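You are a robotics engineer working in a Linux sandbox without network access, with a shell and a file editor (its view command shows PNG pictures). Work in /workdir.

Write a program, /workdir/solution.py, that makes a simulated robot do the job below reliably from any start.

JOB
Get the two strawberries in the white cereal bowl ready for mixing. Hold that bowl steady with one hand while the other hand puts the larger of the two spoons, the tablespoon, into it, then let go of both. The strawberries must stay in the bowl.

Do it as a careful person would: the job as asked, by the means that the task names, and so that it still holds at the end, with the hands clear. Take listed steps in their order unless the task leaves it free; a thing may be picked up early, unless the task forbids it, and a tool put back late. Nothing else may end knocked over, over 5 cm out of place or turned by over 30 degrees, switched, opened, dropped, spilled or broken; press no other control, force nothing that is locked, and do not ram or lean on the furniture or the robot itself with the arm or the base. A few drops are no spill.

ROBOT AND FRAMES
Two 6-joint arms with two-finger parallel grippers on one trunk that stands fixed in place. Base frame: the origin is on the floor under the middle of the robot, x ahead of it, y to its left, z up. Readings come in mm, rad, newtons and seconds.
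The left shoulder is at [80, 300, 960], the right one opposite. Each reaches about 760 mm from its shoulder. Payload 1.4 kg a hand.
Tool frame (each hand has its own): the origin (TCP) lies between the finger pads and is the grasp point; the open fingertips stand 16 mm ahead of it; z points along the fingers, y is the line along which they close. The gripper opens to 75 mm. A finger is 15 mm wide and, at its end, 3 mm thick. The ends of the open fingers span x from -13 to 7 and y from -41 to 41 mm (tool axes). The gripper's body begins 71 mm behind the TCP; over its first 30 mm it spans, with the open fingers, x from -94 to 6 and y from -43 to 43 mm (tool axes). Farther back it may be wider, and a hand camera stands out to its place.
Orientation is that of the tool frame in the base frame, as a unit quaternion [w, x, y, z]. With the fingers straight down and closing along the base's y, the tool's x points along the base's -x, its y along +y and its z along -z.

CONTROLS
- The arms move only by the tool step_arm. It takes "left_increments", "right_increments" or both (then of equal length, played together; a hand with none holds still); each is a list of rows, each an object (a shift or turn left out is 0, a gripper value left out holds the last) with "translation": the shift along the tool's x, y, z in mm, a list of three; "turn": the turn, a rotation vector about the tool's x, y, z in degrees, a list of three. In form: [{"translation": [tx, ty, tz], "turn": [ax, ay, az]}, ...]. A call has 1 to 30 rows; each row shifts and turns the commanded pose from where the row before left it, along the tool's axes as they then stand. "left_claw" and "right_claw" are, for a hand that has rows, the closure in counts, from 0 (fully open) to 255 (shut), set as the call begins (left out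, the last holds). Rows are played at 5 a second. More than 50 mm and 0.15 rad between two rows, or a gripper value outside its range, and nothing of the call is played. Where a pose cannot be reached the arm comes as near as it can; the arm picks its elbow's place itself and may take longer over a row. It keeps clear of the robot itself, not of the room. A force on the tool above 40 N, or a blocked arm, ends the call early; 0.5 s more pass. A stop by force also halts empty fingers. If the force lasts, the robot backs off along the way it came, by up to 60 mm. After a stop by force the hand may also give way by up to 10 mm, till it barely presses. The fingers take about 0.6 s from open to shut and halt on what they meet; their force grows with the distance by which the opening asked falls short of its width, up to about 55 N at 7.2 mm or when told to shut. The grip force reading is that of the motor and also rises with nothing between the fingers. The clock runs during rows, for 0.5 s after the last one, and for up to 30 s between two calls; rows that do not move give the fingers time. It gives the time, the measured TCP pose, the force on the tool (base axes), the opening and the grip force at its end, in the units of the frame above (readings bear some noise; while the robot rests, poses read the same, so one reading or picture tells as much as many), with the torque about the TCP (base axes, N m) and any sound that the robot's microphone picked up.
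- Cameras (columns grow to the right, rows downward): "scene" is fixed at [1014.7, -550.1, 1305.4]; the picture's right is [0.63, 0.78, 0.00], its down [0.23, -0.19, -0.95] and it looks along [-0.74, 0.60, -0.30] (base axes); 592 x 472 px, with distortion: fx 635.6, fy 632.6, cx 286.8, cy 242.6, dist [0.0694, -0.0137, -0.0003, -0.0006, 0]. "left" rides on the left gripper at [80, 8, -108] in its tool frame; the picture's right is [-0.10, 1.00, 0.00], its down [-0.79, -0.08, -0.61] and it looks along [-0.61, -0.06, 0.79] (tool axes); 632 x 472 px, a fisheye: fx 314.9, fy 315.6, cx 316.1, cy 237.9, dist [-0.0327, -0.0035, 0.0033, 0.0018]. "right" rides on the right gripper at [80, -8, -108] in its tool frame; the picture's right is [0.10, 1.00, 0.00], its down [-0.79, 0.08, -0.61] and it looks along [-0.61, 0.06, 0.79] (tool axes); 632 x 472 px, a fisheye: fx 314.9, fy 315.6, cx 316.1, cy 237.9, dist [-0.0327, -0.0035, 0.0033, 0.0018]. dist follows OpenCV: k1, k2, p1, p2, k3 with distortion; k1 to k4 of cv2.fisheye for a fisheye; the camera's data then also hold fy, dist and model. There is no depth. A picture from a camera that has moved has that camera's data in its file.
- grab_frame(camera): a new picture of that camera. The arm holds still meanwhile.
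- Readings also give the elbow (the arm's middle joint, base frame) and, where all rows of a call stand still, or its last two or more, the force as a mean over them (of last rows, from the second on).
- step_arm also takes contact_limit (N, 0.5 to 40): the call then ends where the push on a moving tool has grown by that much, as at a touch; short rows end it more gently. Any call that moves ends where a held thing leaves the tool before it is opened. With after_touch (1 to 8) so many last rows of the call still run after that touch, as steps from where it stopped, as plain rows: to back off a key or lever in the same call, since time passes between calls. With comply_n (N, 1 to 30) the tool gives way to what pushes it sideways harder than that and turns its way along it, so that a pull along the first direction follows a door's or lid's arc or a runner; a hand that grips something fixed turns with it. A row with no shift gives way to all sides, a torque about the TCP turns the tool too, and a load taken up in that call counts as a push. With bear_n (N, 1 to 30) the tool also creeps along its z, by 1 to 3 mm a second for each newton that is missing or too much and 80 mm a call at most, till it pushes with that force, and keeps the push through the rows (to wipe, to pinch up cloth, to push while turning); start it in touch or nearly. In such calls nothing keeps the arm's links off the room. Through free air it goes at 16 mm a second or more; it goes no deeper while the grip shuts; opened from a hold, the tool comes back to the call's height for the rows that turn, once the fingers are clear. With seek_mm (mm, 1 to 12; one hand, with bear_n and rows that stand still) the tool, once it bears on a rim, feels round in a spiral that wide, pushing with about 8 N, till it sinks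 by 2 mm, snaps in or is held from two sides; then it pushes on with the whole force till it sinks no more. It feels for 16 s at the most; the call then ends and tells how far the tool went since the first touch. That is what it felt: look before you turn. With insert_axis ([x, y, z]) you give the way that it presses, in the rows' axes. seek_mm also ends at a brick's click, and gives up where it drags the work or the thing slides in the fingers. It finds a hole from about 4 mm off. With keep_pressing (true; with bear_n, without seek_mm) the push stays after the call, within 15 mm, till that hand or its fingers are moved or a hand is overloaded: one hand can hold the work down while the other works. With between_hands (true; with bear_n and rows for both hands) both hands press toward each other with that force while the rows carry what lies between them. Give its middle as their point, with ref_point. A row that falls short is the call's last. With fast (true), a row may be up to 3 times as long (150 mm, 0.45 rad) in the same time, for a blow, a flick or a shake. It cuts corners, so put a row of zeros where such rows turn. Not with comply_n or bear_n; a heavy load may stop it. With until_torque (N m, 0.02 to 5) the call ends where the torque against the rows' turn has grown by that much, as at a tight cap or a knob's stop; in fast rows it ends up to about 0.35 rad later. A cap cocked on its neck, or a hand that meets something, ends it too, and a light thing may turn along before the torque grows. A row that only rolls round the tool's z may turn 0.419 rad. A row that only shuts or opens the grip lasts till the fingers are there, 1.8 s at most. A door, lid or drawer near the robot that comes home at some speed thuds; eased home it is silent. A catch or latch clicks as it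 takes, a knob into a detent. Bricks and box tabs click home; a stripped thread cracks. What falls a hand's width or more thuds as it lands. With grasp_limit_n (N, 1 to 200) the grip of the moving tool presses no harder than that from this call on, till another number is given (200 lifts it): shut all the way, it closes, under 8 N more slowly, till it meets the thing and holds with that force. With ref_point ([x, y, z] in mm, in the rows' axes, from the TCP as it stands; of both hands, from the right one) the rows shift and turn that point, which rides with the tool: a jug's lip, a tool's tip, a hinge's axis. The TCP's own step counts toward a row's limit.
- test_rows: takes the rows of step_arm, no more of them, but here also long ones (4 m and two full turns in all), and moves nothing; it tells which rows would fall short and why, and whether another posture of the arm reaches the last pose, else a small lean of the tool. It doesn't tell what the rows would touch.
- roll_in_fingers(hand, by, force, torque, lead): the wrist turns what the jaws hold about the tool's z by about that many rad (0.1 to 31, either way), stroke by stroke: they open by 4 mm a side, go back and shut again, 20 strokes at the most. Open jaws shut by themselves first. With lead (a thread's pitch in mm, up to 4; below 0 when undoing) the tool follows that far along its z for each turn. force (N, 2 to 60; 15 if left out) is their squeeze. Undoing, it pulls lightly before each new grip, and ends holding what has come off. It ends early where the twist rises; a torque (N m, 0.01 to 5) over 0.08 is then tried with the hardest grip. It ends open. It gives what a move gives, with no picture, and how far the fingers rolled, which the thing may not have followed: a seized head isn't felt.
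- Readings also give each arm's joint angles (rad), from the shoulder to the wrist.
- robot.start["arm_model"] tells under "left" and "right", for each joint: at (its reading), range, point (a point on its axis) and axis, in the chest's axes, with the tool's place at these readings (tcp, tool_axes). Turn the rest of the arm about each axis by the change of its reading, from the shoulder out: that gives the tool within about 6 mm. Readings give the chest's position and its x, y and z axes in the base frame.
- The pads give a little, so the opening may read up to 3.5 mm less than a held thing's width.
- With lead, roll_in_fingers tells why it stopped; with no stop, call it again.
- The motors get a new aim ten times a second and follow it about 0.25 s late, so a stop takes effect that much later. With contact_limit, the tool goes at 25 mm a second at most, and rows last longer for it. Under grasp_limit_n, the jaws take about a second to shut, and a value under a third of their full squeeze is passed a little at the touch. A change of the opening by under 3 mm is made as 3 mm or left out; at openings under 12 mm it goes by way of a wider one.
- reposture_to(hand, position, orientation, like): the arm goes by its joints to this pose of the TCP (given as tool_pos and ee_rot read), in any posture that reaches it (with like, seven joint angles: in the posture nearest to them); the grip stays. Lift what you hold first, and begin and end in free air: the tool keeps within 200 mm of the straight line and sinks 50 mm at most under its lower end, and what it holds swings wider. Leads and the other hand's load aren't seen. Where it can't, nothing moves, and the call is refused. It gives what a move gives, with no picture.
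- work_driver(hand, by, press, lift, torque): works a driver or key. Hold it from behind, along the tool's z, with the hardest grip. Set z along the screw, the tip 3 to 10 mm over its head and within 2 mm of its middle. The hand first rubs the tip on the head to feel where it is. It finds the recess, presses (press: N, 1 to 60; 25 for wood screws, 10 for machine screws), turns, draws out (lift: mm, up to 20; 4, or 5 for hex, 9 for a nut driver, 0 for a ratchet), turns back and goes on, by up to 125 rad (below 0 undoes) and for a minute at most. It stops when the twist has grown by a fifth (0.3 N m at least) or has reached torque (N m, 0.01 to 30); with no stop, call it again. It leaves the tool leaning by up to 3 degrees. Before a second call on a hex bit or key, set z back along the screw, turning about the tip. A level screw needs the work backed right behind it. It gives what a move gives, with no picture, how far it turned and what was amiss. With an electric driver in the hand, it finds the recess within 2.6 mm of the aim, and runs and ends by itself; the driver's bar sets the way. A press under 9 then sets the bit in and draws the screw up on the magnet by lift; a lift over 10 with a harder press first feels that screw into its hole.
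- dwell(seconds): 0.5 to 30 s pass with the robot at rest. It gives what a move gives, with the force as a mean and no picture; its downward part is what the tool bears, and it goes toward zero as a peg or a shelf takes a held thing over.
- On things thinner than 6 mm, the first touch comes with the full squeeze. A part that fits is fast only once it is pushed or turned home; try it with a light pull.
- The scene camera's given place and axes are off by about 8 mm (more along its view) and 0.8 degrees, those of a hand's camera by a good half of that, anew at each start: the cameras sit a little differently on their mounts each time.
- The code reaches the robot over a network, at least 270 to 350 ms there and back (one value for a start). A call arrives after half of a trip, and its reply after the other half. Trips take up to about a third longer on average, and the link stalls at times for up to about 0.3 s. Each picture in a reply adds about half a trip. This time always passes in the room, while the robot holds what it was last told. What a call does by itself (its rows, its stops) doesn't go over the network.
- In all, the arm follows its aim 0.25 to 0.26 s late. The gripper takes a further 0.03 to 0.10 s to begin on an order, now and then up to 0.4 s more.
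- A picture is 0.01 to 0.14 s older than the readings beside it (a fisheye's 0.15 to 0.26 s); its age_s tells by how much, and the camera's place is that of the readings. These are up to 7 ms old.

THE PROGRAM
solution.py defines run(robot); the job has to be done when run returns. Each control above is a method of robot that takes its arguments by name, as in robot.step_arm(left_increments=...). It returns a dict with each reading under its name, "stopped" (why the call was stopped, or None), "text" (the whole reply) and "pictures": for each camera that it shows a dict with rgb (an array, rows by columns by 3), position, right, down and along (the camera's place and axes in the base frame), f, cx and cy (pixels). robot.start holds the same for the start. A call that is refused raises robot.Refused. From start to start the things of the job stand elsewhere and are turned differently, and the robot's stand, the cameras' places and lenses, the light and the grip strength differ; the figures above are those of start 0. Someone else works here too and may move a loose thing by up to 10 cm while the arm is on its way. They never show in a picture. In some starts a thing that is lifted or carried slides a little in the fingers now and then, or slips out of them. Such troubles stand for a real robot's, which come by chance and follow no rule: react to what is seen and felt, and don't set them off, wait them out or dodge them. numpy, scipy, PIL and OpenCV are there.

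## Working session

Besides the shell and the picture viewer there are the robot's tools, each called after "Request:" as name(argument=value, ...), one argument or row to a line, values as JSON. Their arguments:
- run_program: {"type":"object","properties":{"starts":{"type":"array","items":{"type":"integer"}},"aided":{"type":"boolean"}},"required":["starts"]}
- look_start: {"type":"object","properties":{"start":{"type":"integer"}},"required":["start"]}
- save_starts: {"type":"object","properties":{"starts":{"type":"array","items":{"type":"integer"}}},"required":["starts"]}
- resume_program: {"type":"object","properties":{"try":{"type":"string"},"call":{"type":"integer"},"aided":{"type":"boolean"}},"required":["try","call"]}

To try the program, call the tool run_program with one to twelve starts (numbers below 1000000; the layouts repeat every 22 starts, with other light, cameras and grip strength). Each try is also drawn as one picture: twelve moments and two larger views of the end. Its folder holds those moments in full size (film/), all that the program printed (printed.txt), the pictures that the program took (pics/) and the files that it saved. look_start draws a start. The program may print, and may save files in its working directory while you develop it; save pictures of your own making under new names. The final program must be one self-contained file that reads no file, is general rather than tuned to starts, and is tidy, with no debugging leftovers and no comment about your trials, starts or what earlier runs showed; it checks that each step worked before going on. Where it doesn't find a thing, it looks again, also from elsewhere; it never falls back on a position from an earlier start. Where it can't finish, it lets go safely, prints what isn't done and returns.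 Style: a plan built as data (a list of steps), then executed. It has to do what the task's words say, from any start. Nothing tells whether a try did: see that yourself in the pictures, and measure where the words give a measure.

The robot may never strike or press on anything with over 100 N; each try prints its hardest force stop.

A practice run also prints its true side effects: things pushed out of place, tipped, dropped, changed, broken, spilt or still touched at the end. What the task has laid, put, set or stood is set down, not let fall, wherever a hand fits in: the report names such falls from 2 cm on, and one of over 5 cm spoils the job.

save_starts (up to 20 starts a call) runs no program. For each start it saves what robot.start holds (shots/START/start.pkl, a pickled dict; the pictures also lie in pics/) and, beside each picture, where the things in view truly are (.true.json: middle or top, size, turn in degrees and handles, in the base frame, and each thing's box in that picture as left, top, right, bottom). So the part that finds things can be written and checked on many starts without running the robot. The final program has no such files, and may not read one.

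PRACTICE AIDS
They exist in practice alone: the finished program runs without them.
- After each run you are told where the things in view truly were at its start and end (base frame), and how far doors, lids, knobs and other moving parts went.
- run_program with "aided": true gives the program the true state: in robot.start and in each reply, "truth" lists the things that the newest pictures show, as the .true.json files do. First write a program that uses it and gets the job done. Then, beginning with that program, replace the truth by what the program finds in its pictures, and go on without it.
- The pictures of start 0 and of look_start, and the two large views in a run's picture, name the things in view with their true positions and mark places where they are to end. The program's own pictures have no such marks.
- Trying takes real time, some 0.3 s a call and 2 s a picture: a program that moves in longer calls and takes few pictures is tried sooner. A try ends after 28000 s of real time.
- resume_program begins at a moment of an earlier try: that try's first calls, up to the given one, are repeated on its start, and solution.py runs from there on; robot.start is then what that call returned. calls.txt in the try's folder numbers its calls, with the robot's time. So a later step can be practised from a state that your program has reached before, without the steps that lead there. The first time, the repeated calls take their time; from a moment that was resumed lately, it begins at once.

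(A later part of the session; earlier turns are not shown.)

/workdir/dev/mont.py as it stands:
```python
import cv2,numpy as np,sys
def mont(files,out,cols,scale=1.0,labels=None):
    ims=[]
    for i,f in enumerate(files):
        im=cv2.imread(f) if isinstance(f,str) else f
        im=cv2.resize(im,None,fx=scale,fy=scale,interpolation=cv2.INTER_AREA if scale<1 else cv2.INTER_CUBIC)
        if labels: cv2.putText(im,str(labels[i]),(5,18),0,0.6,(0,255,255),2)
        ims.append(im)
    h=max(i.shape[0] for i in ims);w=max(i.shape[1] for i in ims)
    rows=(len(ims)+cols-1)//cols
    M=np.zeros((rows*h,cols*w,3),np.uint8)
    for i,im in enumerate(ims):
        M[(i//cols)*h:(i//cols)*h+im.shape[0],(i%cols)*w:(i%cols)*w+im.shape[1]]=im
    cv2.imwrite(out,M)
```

View /workdir/runs/003_start1/pics/000_scene.png

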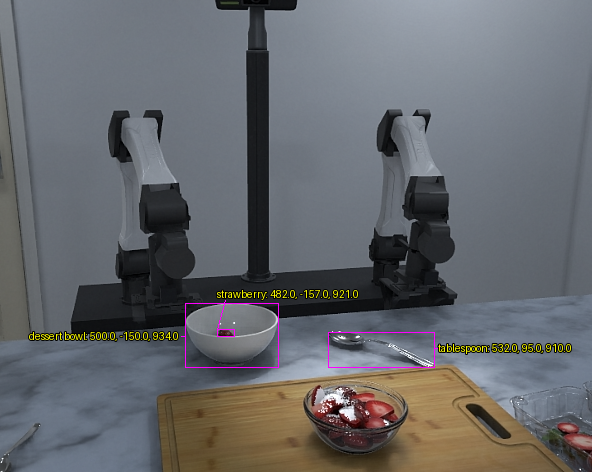

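```bash
cd /workdir/dev; python3 -c "
from mont import *
import json
ims=[]
for i in [0,3,5,6,9,13,14,16,20,21,12,4]:
    im=cv2.imread(f'../shots/{i}/pics/000_scene.png')
    t=[t for t in json.load(open(f'../shots/{i}/pics/000_scene.true.json'))['things'] if t['name']=='tablespoon'][0]
    l,tp,r,b=t['box'];cx=(l+r)//2;cy=(tp+b)//2
    c=cv2.getRectSubPix(im,(200,110),(cx,cy))
    ims.append(c)
mont(ims,'m2.png',3,3)
"; cat ../shots/1/pics/000_scene.true.json
```

```text
{"time_s": 0.0, "things": [{"name": "tablespoon", "centre": [532.0, 95.0, 910.0], "size": [195.0, 44.0, 21.0], "yaw": -137.0, "tilt": 4, "foot_top_z": [898.0, 923.0], "box": [328, 332, 434, 367]}, {"name": "dessert bowl", "centre": [500.0, -150.0, 934.0], "size": [150.0, 148.0, 68.0], "yaw": -90.0, "tilt": 0, "foot_top_z": [900.0, 968.0], "box": [185, 303, 278, 367]}, {"name": "strawberry", "centre": [482.0, -157.0, 921.0], "size": [32.0, 29.0, 44.0], "yaw": -62.0, "tilt": 70, "foot_top_z": [893.0, 949.0], "box": [217, 329, 234, 336]}, {"name": "right island cupboard door", "centre": [429.0, -229.0, 511.0], "handles": [[382.0, -86.0, 747.0]], "moves": "turns", "axis": [0.0, 0.0, 1.0], "pivot": [420.0, -408.0, 509.0], "now": 0.0, "shut_open": [0.0, 108.0]}, {"name": "left island cupboard door", "centre": [429.0, 129.0, 511.0], "handles": [[382.0, -13.0, 747.0]], "moves": "turns", "axis": [0.0, 0.0, -1.0], "pivot": [420.0, 309.0, 509.0], "now": 0.0, "shut_open": [0.0, 108.0]}, {"name": "top cutlery unit drawer", "centre": [628.0, 532.0, 780.0], "handles": [[382.0, 532.0, 797.0]], "moves": "slides", "axis": [-1.0, 0.0, 0.0], "now": 0.0, "shut_open": [0.0, 475.0]}]}
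```

View /workdir/dev/m2.png

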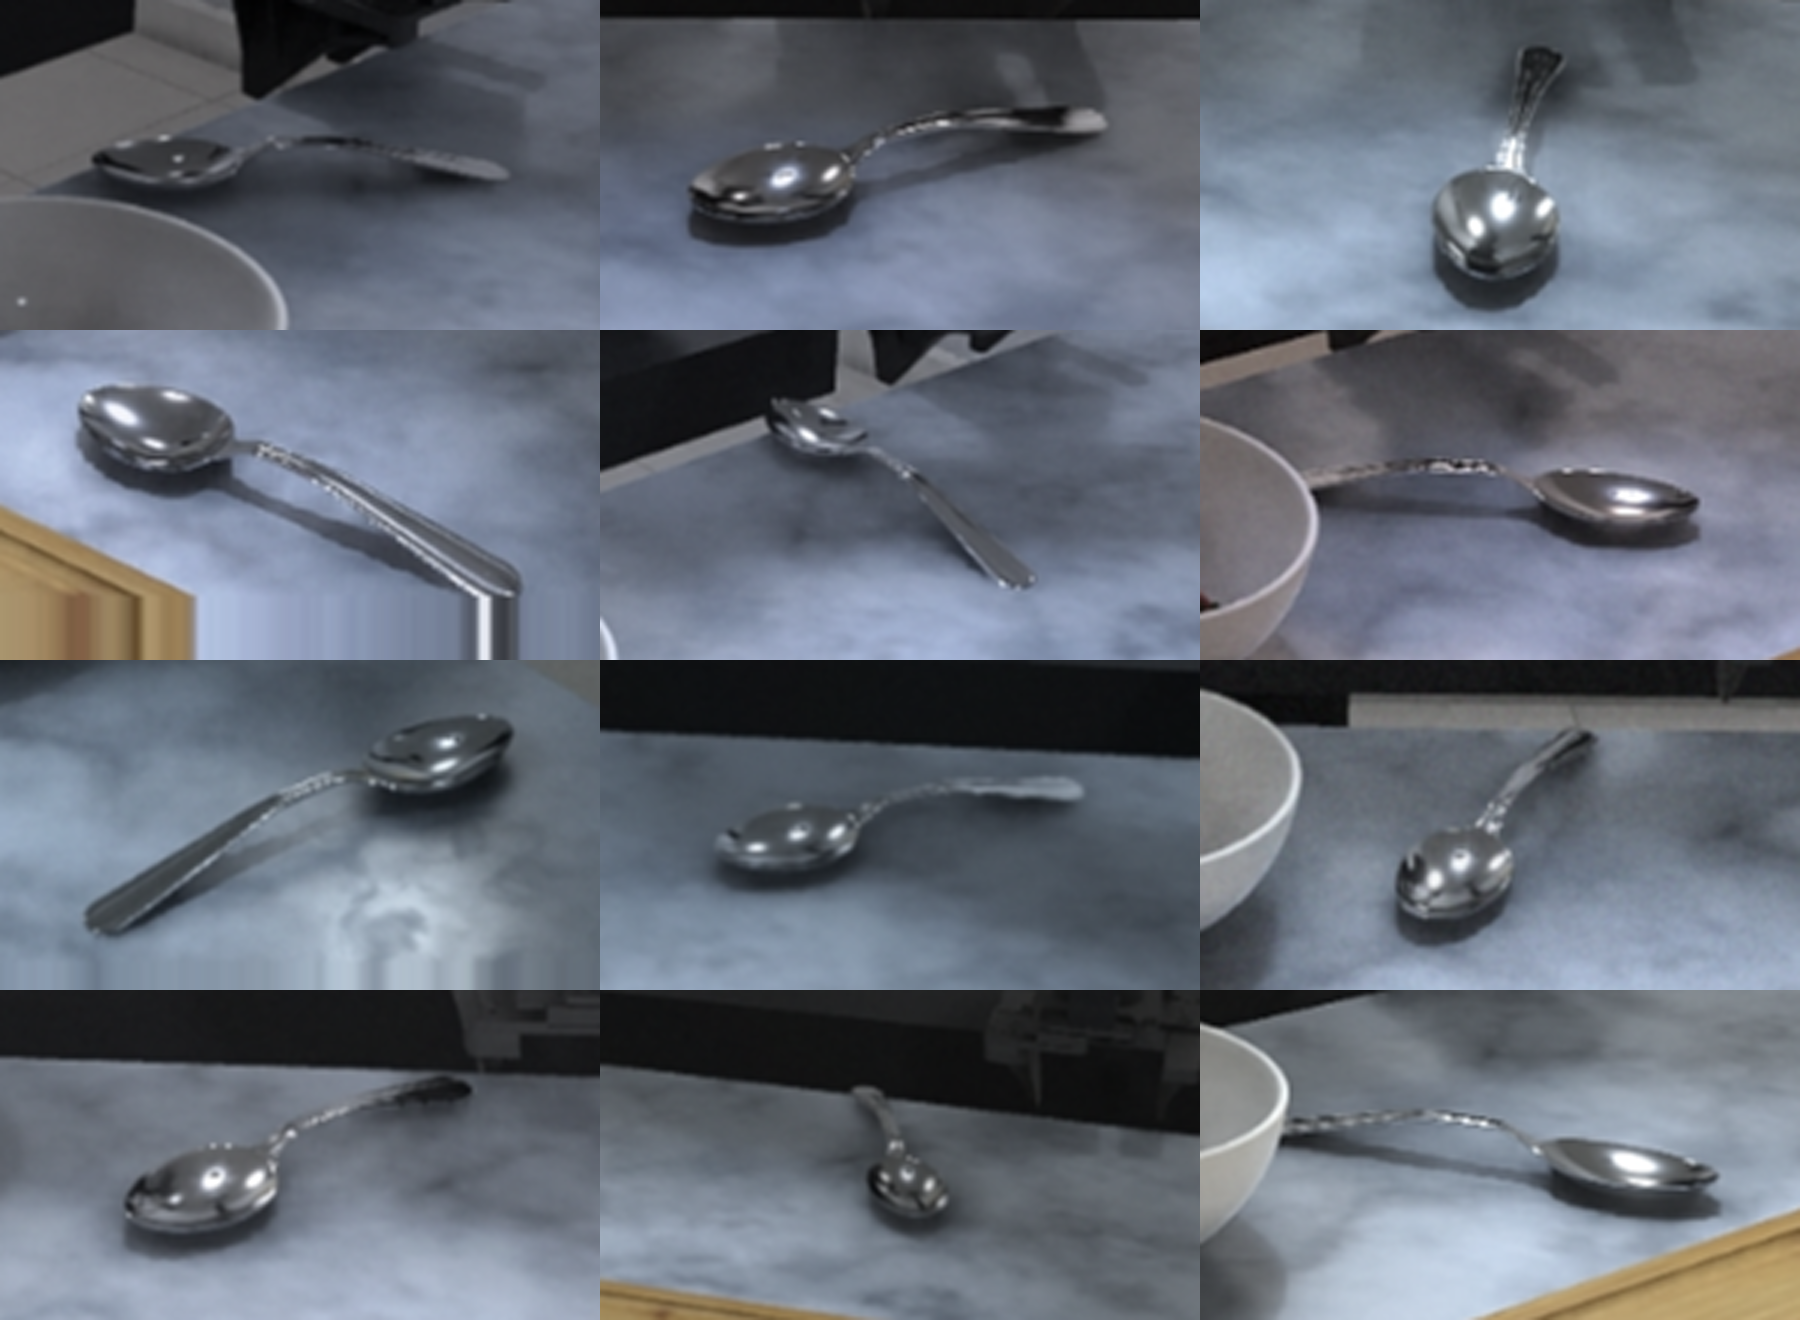

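```bash
cd /workdir; cat > dev/kin.py <<'E'
import numpy as np
from scipy.spatial.transform import Rotation as Rot
def rot(axis,a):
    x,y,z=axis;K=np.array([[0,-z,y],[z,0,-x],[-y,x,0.]])
    return np.eye(3)+np.sin(a)*K+(1-np.cos(a))*K@K
def quat2R(q): return Rot.from_quat([q[1],q[2],q[3],q[0]]).as_matrix()
class Arm:
    def __init__(s,start,hand):
        m=start['arm_model'][hand];k=[0,1,3,4,5,6]
        C=np.array(start['chest axes']).T;c=np.array(start['chest position'])
        s.at=np.array(m['at'])[k];s.rng=np.array(m['range'])[k]
        s.pt=np.array(m['point'])[k]@C.T+c;ax=np.array(m['axis'])[k]@C.T;s.ax=ax/np.linalg.norm(ax,axis=1)[:,None]
        s.tcp=C@np.array(m['tcp'])+c;s.R=Rot.from_matrix(C@np.array(m['tool_axes']).T).as_matrix()
    def fk(s,q):
        R=np.eye(3);t=np.zeros(3);P=[];A=[]
        for i in range(6):
            P.append(R@s.pt[i]+t);A.append(R@s.ax[i])
            r=rot(s.ax[i],q[i]-s.at[i]);t=t+R@(s.pt[i]-r@s.pt[i]);R=R@r
        return R@s.tcp+t,R@s.R,np.array(P),np.array(A)
    def ik(s,p,R,q0=None,n=60):
        q=s.at.copy() if q0 is None else np.array(q0,float)
        for _ in range(n):
            pp,RR,P,A=s.fk(q)
            e=np.r_[p-pp,200*Rot.from_matrix(R@RR.T).as_rotvec()]
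            if np.linalg.norm(e)<0.05: break
            J=np.vstack([np.cross(A,pp-P).T,200*A.T])
            d=np.linalg.solve(J.T@J+25*np.eye(6),J.T@e);d*=min(1,0.4/np.abs(d).max())
            q=np.clip(q+d,s.rng[:,0],s.rng[:,1])
        return q,np.linalg.norm(e)
E
cat > solution.py <<'E'
import numpy as np, pickle, os, sys
from scipy.spatial.transform import Rotation as Rot
def quat2R(q): return Rot.from_quat([q[1],q[2],q[3],q[0]]).as_matrix()
DOWN=np.diag([-1.,1,-1])
def ori(yaw,tilt=0,tdir=0):
    a=np.radians(tdir)
    return (Rot.from_rotvec(np.radians(tilt)*np.array([np.sin(a),-np.cos(a),0]))*Rot.from_euler('z',yaw,degrees=True)).as_matrix()@DOWN
def run(robot):
    print(os.getcwd(), os.listdir('.'), os.path.exists('/workdir/dev/kin.py'))
    st=robot.start; log=[]
    cmd={h:(np.array(st[h+'_tool_pos']),quat2R(st[h+'_ee_rot'])) for h in('left','right')}
    def show(r,h):
        p=np.array(r[h+'_tool_pos']);R=quat2R(r[h+'_ee_rot'])
        print(h,'t',r['time'],'pos',p,'err',np.round(p-cmd[h][0],1),np.round(np.degrees(Rot.from_matrix(R@cmd[h][1].T).as_rotvec()),1),'F',r[h+'_ft_force'],r['stopped'],list(r['pictures']))
    def go(h,p,R,**kw):
        p0,R0=cmd[h];p=np.array(p,float);rv=Rot.from_matrix(R0.T@R).as_rotvec()
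        n=int(max(1,np.ceil(np.linalg.norm(p-p0)/25),np.ceil(np.linalg.norm(rv)/0.12)))
        rows=[]
        for i in range(n):
            Ri=R0@Rot.from_rotvec(rv*i/n).as_matrix()
            rows.append({'translation':(Ri.T@(p-p0)/n).tolist(),'turn':np.degrees(rv/n).tolist()})
        r=robot.step_arm(**{h+'_increments':rows},**kw);cmd[h]=(p,R);show(r,h);return r
    def snap(c):
        r=robot.grab_frame(camera=c);log.append(r);return r
    T={t['name']:t for t in st['truth']} if isinstance(st.get('truth'),list) else None
    print(type(st.get('truth')),st.get('truth'))
    b=np.array(T['dessert bowl']['centre']);s=np.array(T['tablespoon']['centre'])
    for h in('left','right'):
        r=go(h,[*cmd[h][0][:2],1030],ori(0))
    print(r['text']); print(r.keys())
    for i in range(2):
        r=robot.step_arm(left_increments=[{}]);show(r,'left')
    go('right',[b[0]-50,b[1]-40,1050],ori(25,25,25));r=snap('right');print(r['text'],r.keys())
    go('right',[b[0]-20,b[1]-20,1020],ori(120,20,25));snap('right')
    go('right',[b[0]-20,b[1]-20,1020],ori(25,20,25));snap('right')
    go('right',[b[0]-20,b[1]-20,1020],ori(-70,20,25));snap('right');snap('scene')
    go('right',[330,-300,1030],ori(0));
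    go('left',[s[0]-40,s[1],1020],ori(-15,10,-15));snap('left')
    go('left',[s[0],s[1],980],ori(-15,15,-15));snap('left')
    go('left',[s[0],s[1],980],ori(-65,15,-15));snap('left')
    go('left',[s[0],s[1],950],ori(-65,10,-15));snap('left');snap('scene')
    go('left',[s[0],s[1],980],ori(60,15,-15));snap('left')
    go('left',[s[0]-60,s[1]+100,960],ori(0,0,-15));
    for lim in (3,5,8):
        r=go('left',[s[0]-60,s[1]+100,900],ori(0,0,-15),contact_limit=lim);print(r['text'][:600])
        cmd['left']=(np.array(r['left_tool_pos']),quat2R(r['left_ee_rot']))
        r=robot.step_arm(left_increments=[{}]);show(r,'left')
        go('left',[s[0]-60,s[1]+100,960],ori(0,0,-15));
    pickle.dump(log,open('log.pkl','wb'))
E
```

```text
(no output)
```

Request:
run_program(
  starts=[3],
  aided=true,
)

```text
start 3: the program ran to its end; ended at 54 s after 35 calls; force stops 0; side effects: none; picture: runs/004_start3/film.png
truly, at the start (base frame, mm): tablespoon middle [472.0, 190.0, 910.0], turned -65.0 degrees; dessert bowl middle [500.0, -50.0, 934.0], turned -90.0 degrees; strawberry middle [482.0, -57.0, 921.0], turned -62.0 degrees; left island cupboard door middle [429.0, 229.0, 511.0], turned to 0.0 degrees (shut 0.0, open 108.0); right island cupboard door middle [429.0, -129.0, 511.0], turned to 0.0 degrees (shut 0.0, open 108.0); top utensil unit drawer middle [628.0, -532.0, 780.0], slid to 0.0 (shut 0.0, open 475.0)
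truly, at the end (base frame, mm): tablespoon middle [524.0, 149.0, 910.0], turned -68.0 degrees; dessert bowl middle [500.0, -50.0, 934.0], turned -90.0 degrees; strawberry middle [482.0, -57.0, 921.0], turned -62.0 degrees; strawberry middle [516.0, -36.0, 921.0], turned -79.0 degrees; strawberry top middle [828.0, 340.0, 907.0], turned -90.0 degrees; strawberry top middle [841.0, 315.0, 907.0], turned -84.0 degrees; strawberry slice middle [807.0, 82.0, 956.0], turned 110.0 degrees; strawberry top middle [853.0, 350.0, 906.0], turned -34.0 degrees; strawberry slice middle [791.0, 54.0, 954.0], turned -1.0 degrees
truly, parts that move: left island cupboard door turns from 0 (shut) to 108 (open) degrees: 0 at the start, 0 to 0 on the way, 0 at the end; right island cupboard door turns from 0 (shut) to 108 (open) degrees: 0 at the start, 0 to 0 on the way, 0 at the end; top utensil unit drawer slides from 0 (shut) to 475 (open) mm: 0 at the start, 0 to 0 on the way, 0 at the end
.1]
right_moment: [0.02, 0.03, -0.03]
right_grip_width: 75.0
right_finger_force: 0.1
right_joint angles: [0.003, 0.188, 0.0, 1.433, 1.529, 1.566, 0.01]
right_elbow: [129.1, -300.1, 1218.9
left t 43.9 pos [412.7 287.2 959.3] err [0.1 0.  0. ] [0. 0. 0.] F [-1.0, -0.2, -1.2] None []
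left t 44.9 pos [412.7 289.  961.3] err [ 0.7 -1.   1.3] [ 0.1 -0.5  0.1] F [-6.2, -0.4, -3.1] None []
left t 46.2 pos [413.  289.1 960.3] err [ 1.  -0.9 60.3] [ 0.  -0.6  0.2] F [-0.5, 0.8, 0.2] stopped in row 1 (left hand): the force on the tool changed by as much as was asked; the commanded pose now lies on the row's line, as far along as the tool got []
time: 46.2
left_tool_pos: [413.0, 289.1, 960.3]
left_ee_rot: [0.005, -0.002, 1.0, 0.0]
left_ft_force: [-0.5, 0.8, 0.2]
left_moment: [0.01, -0.04, 0.03]
left_grip_width: 75.0
left_finger_force: 0.0
left_joint angles: [0.028, 0.482, 0.0, 1.302, 1.347, 1.571, 0.03]
left_elbow: [201.9, 296.1, 1193.9]
right_tool_pos: [331.4, -297.7, 1027.0]
right_ee_rot: [-0.004, 0.003, 1.0, 0.003]
right_ft_force: [0.7, 0.3, 0.9]
right_moment: [-0.01, 0.0, 0.04]
right_grip_width: 75.0
right_finger_force: 0.1
right_joint angles: [0.003, 0.188, 0.0, 1.433, 1.529, 1.566, 0.01]
right_elbow: [129.1, -300.1, 1218.9]
left
left t 47.2 pos [412.9 289.3 960.3] err [-0.1  0.2  0. ] [0. 0. 0.] F [-0.9, 0.2, -1.6] None []
left t 48.2 pos [410.9 289.8 962. ] err [-1.1 -0.2  2. ] [ 0.   0.  -0.2] F [-8.2, -0.8, -3.0] None []
left t 51.5 pos [411.4 290.  917.2] err [-0.6  0.  17.2] [-0.1  0.  -0.3] F [-5.5, 0.4, -1.3] stopped in row 3 (left hand): the force on the tool changed by as much as was asked; the commanded pose now lies on the row's line, as far along as the tool got []
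time: 51.5
left_tool_pos: [411.4, 290.0, 917.2]
left_ee_rot: [0.0, 0.003, 1.0, -0.001]
left_ft_force: [-5.5, 0.4, -1.3]
left_moment: [-0.04, -0.04, 0.03]
left_grip_width: 75.0
left_finger_force: 0.2
left_joint angles: [0.026, 0.496, 0.0, 1.452, 1.194, 1.569, 0.021]
left_elbow: [206.0, 296.0, 1192.0]
right_tool_pos: [331.4, -297.7, 1027.0]
right_ee_rot: [-0.004, 0.003, 1.0, 0.003]
right_ft_force: [0.3, -0.4, 1.1]
right_moment: [-0.02, 0.0, 0.02]
right_grip_width: 75.0
right_finger_force: 0.1
right_joint angles: [0.003, 0.188, 0.0, 1.433, 1.529, 1.566, 0.01]
right_elbow: [129.1, -300.1, 1218.9]

left t 52.5 pos [411.6 290.  917.3] err [0.2 0.  0.1] [-0.  -0.1  0. ] F [-1.7, 0.7, -0.4] None []
left t 53.7 pos [411.6 290.9 958.5] err [-0.4  0.9 -1.5] [0.  0.5 0. ] F [-7.8, -0.5, -3.1] None []
```

```bash
cd /workdir/runs/004_start3; ls . pics film; cut -c1-260 printed.txt | grep -v '^\(left_\|right_\|chest\|time\)' | head -50; head -8 calls.txt | cut -c1-300
```

```text
.:
calls.txt
film
film.png
log.pkl
pics
printed.txt
solution.py

film:
00_0s.png
01_6s.png
02_13s.png
03_21s.png
04_22s.png
05_27s.png
06_33s.png
07_34s.png
08_39s.png
09_45s.png
10_51s.png
11_54s.png

pics:
000_left.json
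000_left.png
000_right.json
000_right.png
000_scene.json
000_scene.png
007_right.json
007_right.png
010_right.json
010_right.png
012_right.json
012_right.png
015_right.json
015_right.png
016_scene.json
016_scene.png
020_left.json
020_left.png
022_left.json
022_left.png
024_left.json
024_left.png
027_left.json
027_left.png
028_scene.json
028_scene.png
030_left.json
030_left.png
/workdir/runs/004_start3 ['.link', 'solution.py', 'printed.txt', 'pics'] True
<class 'list'> [{'name': 'tablespoon', 'centre': [472.0, 190.0, 910.0], 'size': [195.0, 44.0, 21.0], 'yaw': -65.0, 'tilt': 4, 'foot_top_z': [898.0, 923.0]}, {'name': 'dessert bowl', 'centre': [500.0, -50.0, 934.0], 'size': [150.0, 148.0, 68.0], 'yaw': -90.0, '
left t 1.9 pos [ 297.9  244.  1030.1] err [-1.4  0.   0.1] [ 0.  -0.3  0. ] F [-2.2, 2.2, -2.7] None []
right t 3.9 pos [ 298.8 -244.9 1028.1] err [-0.9 -0.8 -1.9] [-0.2 -0.1  0.5] F [-3.3, -0.6, -2.4] None []
right joints allow a turn about the tool's z of: [1.92, -2.443]
dict_keys(['stopped', 'text', 'time', 'left_tool_pos', 'left_ee_rot', 'left_ft_force', 'left_moment', 'left_grip_width', 'left_finger_force', 'left_joint angles', 'left_elbow', 'right_tool_pos', 'right_ee_rot', 'right_ft_force', 'right_moment', 'right_grip_wid
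left t 4.9 pos [ 298.1  244.  1030.1] err [-1.2  0.   0.1] [ 0.  -0.3  0. ] F [-3.4, 1.3, -1.4] None []
left t 5.9 pos [ 298.1  244.  1030.2] err [-1.2  0.   0.2] [ 0.  -0.3  0. ] F [-2.2, 1.1, -1.8] None []
right t 8.5 pos [ 448.2  -91.1 1051.5] err [-1.8 -1.1  1.5] [ 0.3  0.2 -0.4] F [-8.2, -5.1, -6.5] None []
taken dict_keys(['stopped', 'text', 'taken', 'truth', 'pictures'])
right t 12.6 pos [ 481.8  -69.8 1017. ] err [ 1.8  0.2 -3. ] [ 0.3  0.7 -0.5] F [3.4, 2.6, 1.7] None []
right t 16.7 pos [ 484.9  -67.5 1019.4] err [ 4.9  2.5 -0.6] [ 0.2 -1.1  0.6] F [-1.1, -0.8, -0.6] None []
right t 20.8 pos [ 481.1  -69.3 1014.8] err [ 1.1  0.7 -5.2] [-0.4  0.9  0.4] F [10.3, 4.5, 4.3] None []
right t 24.7 pos [ 332.2 -297.9 1027.6] err [ 2.2  2.1 -2.4] [ 0.3  0.3 -0.3] F [7.8, 1.1, 3.9] None []
left t 26.7 pos [ 430.3  191.4 1021.4] err [-1.7  1.4  1.4] [-0.1 -0.   0.7] F [-8.6, 3.6, -5.7] None []
left t 28.6 pos [469.7 188.6 984.8] err [-2.3 -1.4  4.8] [-0.  -0.1  0.2] F [-0.4, -0.7, 0.7] None []
left t 31.4 pos [471.8 190.5 975.6] err [-0.2  0.5 -4.4] [-0.   0.8  0.4] F [0.2, 0.2, -0.6] None []
left t 33.1 pos [471.5 190.8 951.7] err [-0.5  0.8  1.7] [-0.1 -0.6  0.4] F [-3.7, 1.1, -0.7] None []
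left t 38.6 pos [471.3 188.6 976.1] err [-0.7 -1.4 -3.9] [ 0.1  0.7 -0.6] F [5.0, -1.5, 2.4] None []
left t 41.7 pos [414.5 287.9 961.6] err [ 2.5 -2.1  1.6] [-0.2 -1.   0.2] F [2.3, -0.4, 1.7] None []
left t 42.9 pos [412.6 287.2 959.3] err [ 0.6 -2.8 59.3] [-0.2 -0.6  0.3] F [-1.7, 0.5, -1.8] stopped in row 1 (left hand): the force on the tool changed by as much as was asked; the commanded pose now lies on the row's line, as far along as the tool got []
left t 43.9 pos [412.7 287.2 959.3] err [0.1 0.  0. ] [0. 0. 0.] F [-1.0, -0.2, -1.2] None []
left t 44.9 pos [412.7 289.  961.3] err [ 0.7 -1.   1.3] [ 0.1 -0.5  0.1] F [-6.2, -0.4, -3.1] None []
left t 46.2 pos [413.  289.1 960.3] err [ 1.  -0.9 60.3] [ 0.  -0.6  0.2] F [-0.5, 0.8, 0.2] stopped in row 1 (left hand): the force on the tool changed by as much as was asked; the commanded pose now lies on the row's line, as far along as the tool got []
left
left t 47.2 pos [412.9 289.3 960.3] err [-0.1  0.2  0. ] [0. 0. 0.] F [-0.9, 0.2, -1.6] None []
left t 48.2 pos [410.9 289.8 962. ] err [-1.1 -0.2  2. ] [ 0.   0.  -0.2] F [-8.2, -0.8, -3.0] None []
left t 51.5 pos [411.4 290.  917.2] err [-0.6  0.  17.2] [-0.1  0.  -0.3] F [-5.5, 0.4, -1.3] stopped in row 3 (left hand): the force on the tool changed by as much as was asked; the commanded pose now lies on the row's line, as far along as the tool got []

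left t 52.5 pos [411.6 290.  917.3] err [0.2 0.  0.1] [-0.  -0.1  0. ] F [-1.7, 0.7, -0.4] None []
left t 53.7 pos [411.6 290.9 958.5] err [-0.4  0.9 -1.5] [0.  0.5 0. ] F [-7.8, -0.5, -3.1] None []
1 1.9 s step_arm
2 3.9 s step_arm
3 4.9 s step_arm
4 5.9 s step_arm
5 8.5 s step_arm
6 8.8 s grab_frame
7 12.6 s step_arm
8 12.9 s grab_frame
```

View /workdir/runs/004_start3/film.png

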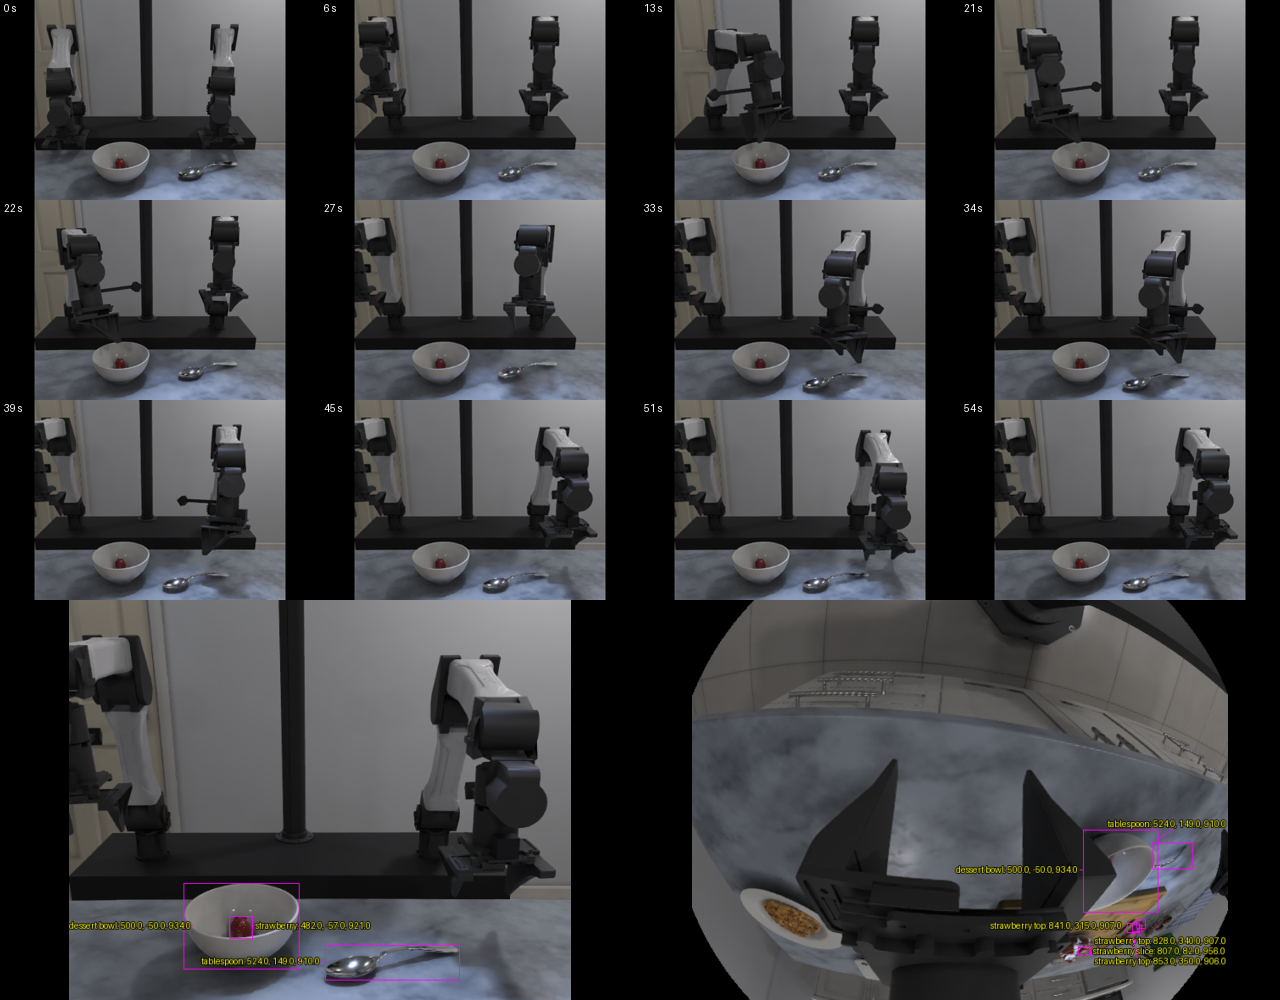

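```bash
cd /workdir/dev; python3 -c "
from mont import *
import glob
f=[f'../runs/004_start3/pics/{n}.png' for n in ['007_right','010_right','012_right','015_right','020_left','022_left','024_left','027_left','030_left']]
mont(f,'m0.png',3,1,[x[-13:] for x in f])
import pickle
L=pickle.load(open('../runs/004_start3/log.pkl','rb'))
print(L[0]['text'],L[0]['taken']);print(L[0]['truth'][:4])
"; grep -n -A22 'right t 3.9' ../runs/004_start3/printed.txt | tail -8 | cut -c1-700
```

```text
taken 
[{'name': 'tablespoon', 'centre': [472.0, 190.0, 910.0], 'size': [195.0, 44.0, 21.0], 'yaw': -65.0, 'tilt': 4, 'foot_top_z': [898.0, 923.0]}, {'name': 'dessert bowl', 'centre': [500.0, -50.0, 934.0], 'size': [150.0, 148.0, 68.0], 'yaw': -90.0, 'tilt': 0, 'foot_top_z': [900.0, 968.0]}, {'name': 'strawberry', 'centre': [482.0, -57.0, 921.0], 'size': [32.0, 29.0, 44.0], 'yaw': -62.0, 'tilt': 70, 'foot_top_z': [893.0, 949.0]}, {'name': 'strawberry', 'centre': [516.0, -36.0, 921.0], 'size': [30.0, 27.0, 42.0], 'yaw': -79.0, 'tilt': 70, 'foot_top_z': [900.0, 941.0]}]
19-right_finger_force: 0.0
20-right_joint angles: [0.195, 0.075, 0.0, 1.555, 1.51, 1.574, 0.188]
21-right_elbow: [98.9, -291.9, 1223.1]
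22-right joints allow a turn about the tool's z of: [1.92, -2.443]
23-chest position: [-0.1, 0.2, 960.0]
24-chest axes: [[1.0, 0.0, 0.0], [0.0, 1.0, 0.0], [0.0, 0.0, 1.0]]
25-dict_keys(['stopped', 'text', 'time', 'left_tool_pos', 'left_ee_rot', 'left_ft_force', 'left_moment', 'left_grip_width', 'left_finger_force', 'left_joint angles', 'left_elbow', 'right_tool_pos', 'right_ee_rot', 'right_ft_force', 'right_moment', 'right_grip_width', 'right_finger_force', 'right_joint angles', 'right_elbow', "right joints allow a turn about the tool's z of", 'chest position', 'chest axes', 'truth', 'pictures'])
26-left t 4.9 pos [ 298.1  244.  1030.1] err [-1.2  0.   0.1] [ 0.  -0.3  0. ] F [-3.4, 1.3, -1.4] None []
```

View /workdir/dev/m0.png

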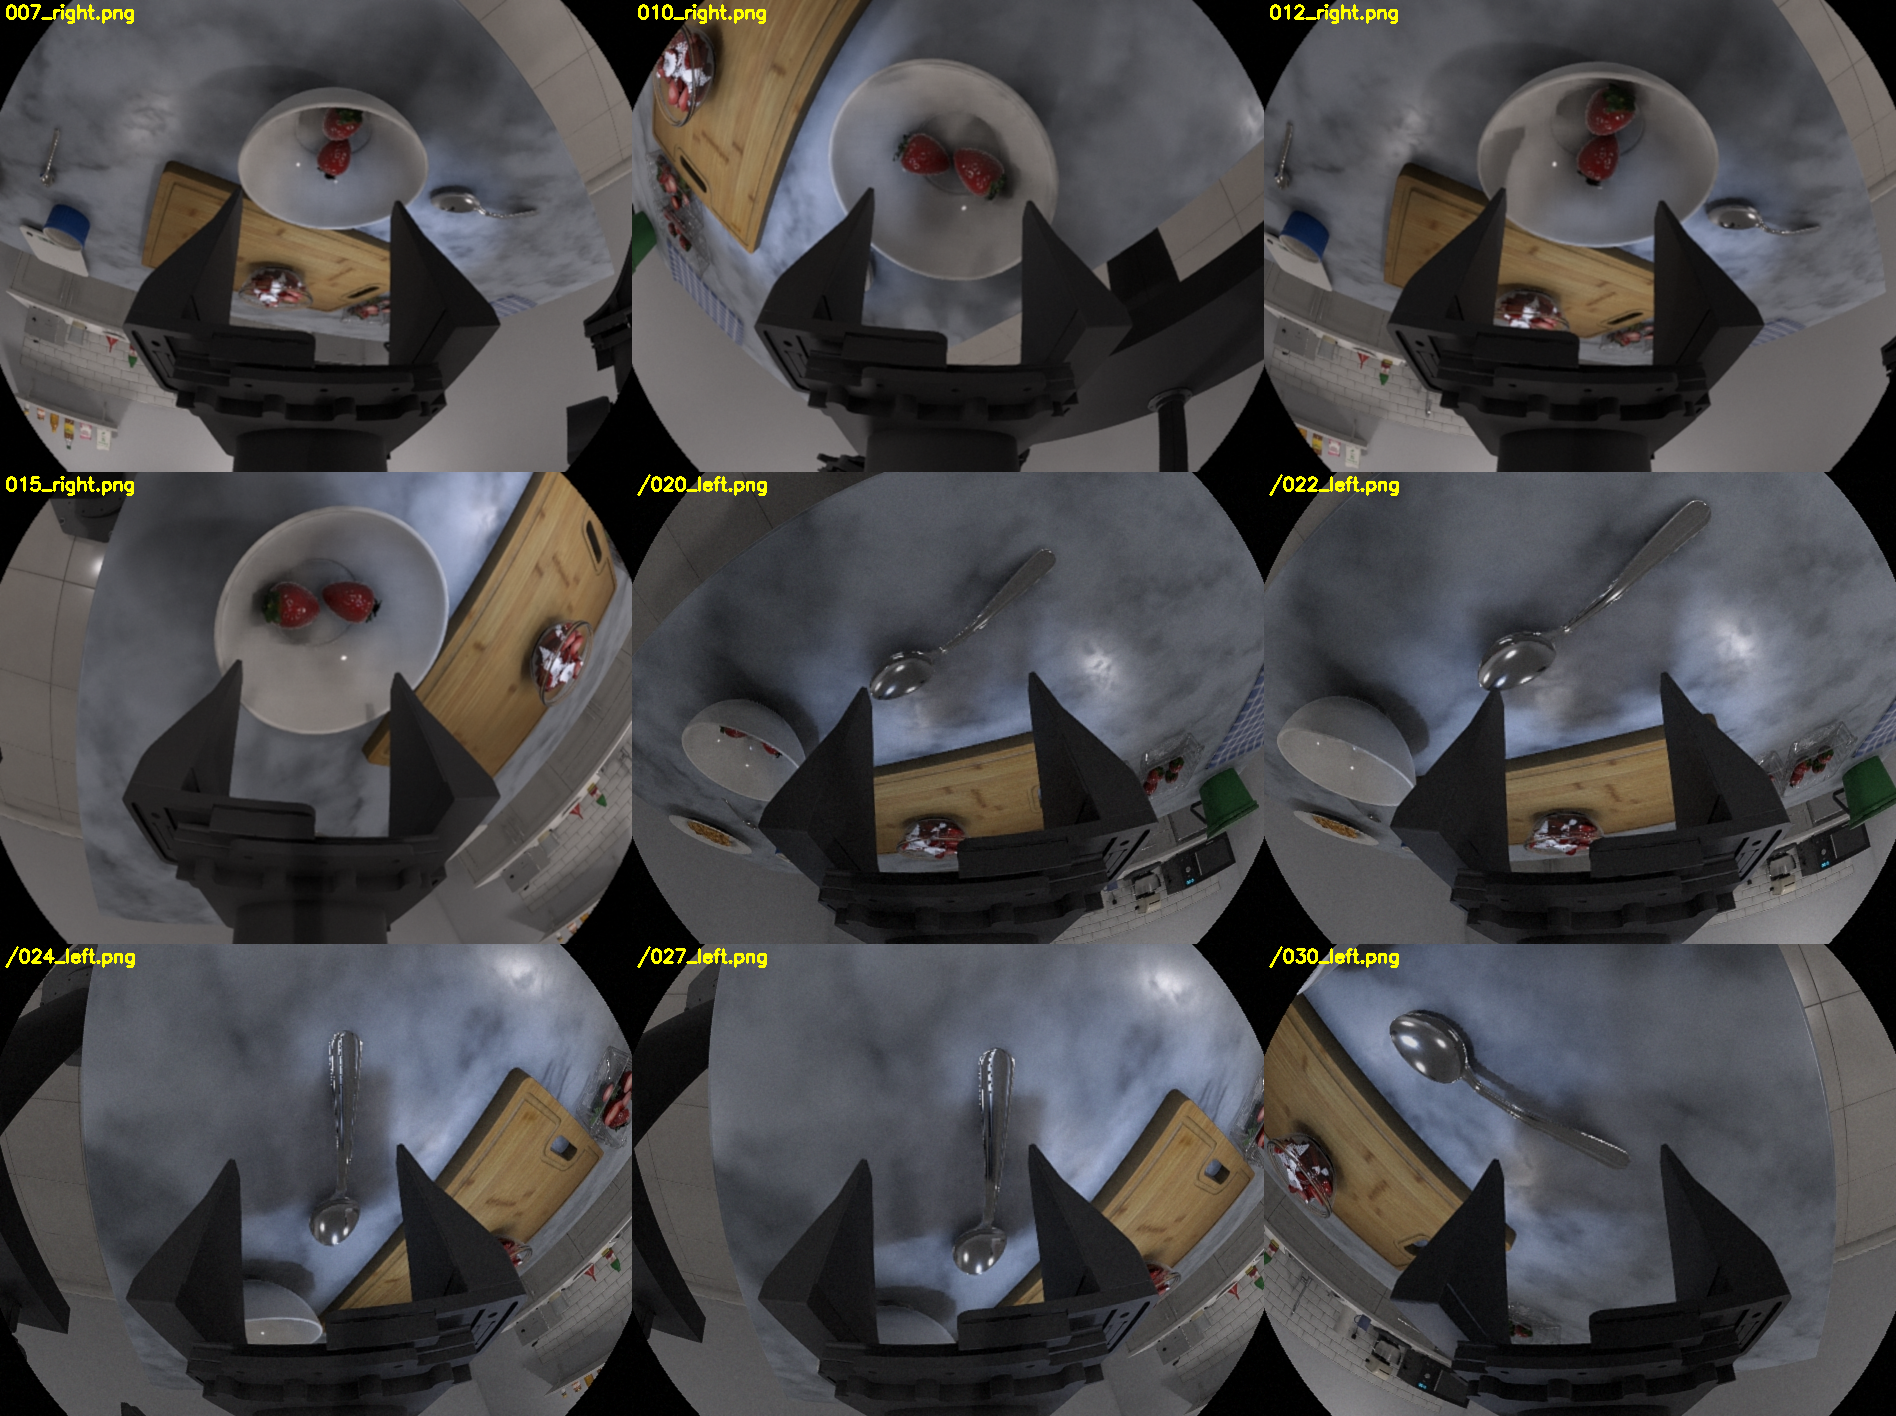

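```bash
cd /workdir/dev; cat > cam.py <<'E'
import numpy as np,cv2,json,pickle
def project(p,X):
    X=np.asarray(X,float);d=X-p['position']
    x,y,z=d@np.asarray(p['right']),d@np.asarray(p['down']),d@np.asarray(p['along'])
    k=p['dist']
    if p['model']=='fisheye':
        r=np.hypot(x,y)+1e-9;t=np.arctan2(r,z);t2=t*t
        g=t*(1+t2*(k[0]+t2*(k[1]+t2*(k[2]+t2*k[3]))))/r;u,v=x*g,y*g
    else:
        x,y=x/z,y/z;r2=x*x+y*y;g=1+r2*(k[0]+r2*(k[1]+r2*k[4]))
        u=x*g+2*k[2]*x*y+k[3]*(r2+2*x*x);v=y*g+k[2]*(r2+2*y*y)+2*k[3]*x*y
    return np.stack([p['cx']+p['f']*u,p['cy']+p['fy']*v],-1)
def load(path):
    p=json.load(open(path+'.json'));p={k:(np.array(v) if isinstance(v,list) else v) for k,v in p.items()}
    p['rgb']=cv2.imread(path+'.png')[...,::-1].copy();return p
def plane(p,o,a,b,na,nb,step):
    A,B=np.meshgrid(np.arange(*na,step),np.arange(*nb,step))
    uv=project(p,np.array(o)+A[...,None]*np.array(a)+B[...,None]*np.array(b)).astype(np.float32)
    return cv2.remap(p['rgb'],uv[...,0],uv[...,1],cv2.INTER_CUBIC)[...,::-1].copy()
def grid(im,na,nb,step,g=10):
    o=im.copy()
    for a in range(int(np.ceil(na[0]/g))*g,na[1],g):
        x=int((a-na[0])/step);cv2.line(o,(x,0),(x,im.shape[0]),(0,255,255),1);cv2.putText(im,str(a),(x+2,12),0,0.35,(0,255,255))
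    for b in range(int(np.ceil(nb[0]/g))*g,nb[1],g):
        y=int((b-nb[0])/step);cv2.line(o,(0,y),(im.shape[1],y),(0,255,255),1);cv2.putText(im,str(b),(2,y-2),0,0.35,(0,255,255))
    return cv2.addWeighted(im,0.8,o,0.2,0)
E
python3 -c "
from cam import *
from mont import mont
ims=[]
def sp(path,c,yaw,side=False):
    p=load(path);u=np.array([np.cos(np.radians(yaw)),np.sin(np.radians(yaw)),0]);v=np.array([u[1],-u[0],0])
    na,nb=(-120,120),((-35,35) if not side else (-45,25))
    im=plane(p,[*c,912 if not side else 900],u,v if not side else [0,0,-1],na,nb,0.25)
    im=cv2.convertScaleAbs(im,alpha=1.6)
    ims.append(grid(im,na,nb,0.25))
R='../runs/004_start3/pics/'
sp(R+'022_left',(472,190),-65);sp(R+'024_left',(524,149),-68);sp(R+'030_left',(524,149),-68);sp(R+'020_left',(472,190),-65)
sp('../shots/8/pics/000_scene',(385,180),-82,True);sp('../shots/38/pics/000_scene',(422,202),-62,True);sp('../shots/24/pics/000_scene',(468,227),-129,True);sp('../shots/39/pics/000_scene',(433,124),-88,True)
mont(ims,'m0.png',2)
p=load(R+'000_scene');
p=load('../shots/1/pics/000_scene');na,nb=(-500,600),(300,900)
a=grid(plane(p,[0,0,900],[0,1,0],[1,0,0],na,nb,1.2),na,nb,1.2,50)
p=load(R+'020_left');b=grid(plane(p,[0,0,900],[0,1,0],[1,0,0],na,nb,1.2),na,nb,1.2,50)
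ims=[a,b]
for n,c in [(8,(450,-150)),(24,(500,-100))]:
    p=load(f'../shots/{n}/pics/000_scene');d=np.array([*c,900])-p['position'];d[2]=0;d/=np.linalg.norm(d)
    ims.append(grid(plane(p,[*c,900],[d[1],-d[0],0],[0,0,-1],(-110,110),(-110,20),0.25),(-110,110),(-110,20),0.25))
mont(ims,'m1.png',2)
"
```

```text
(no output)
```

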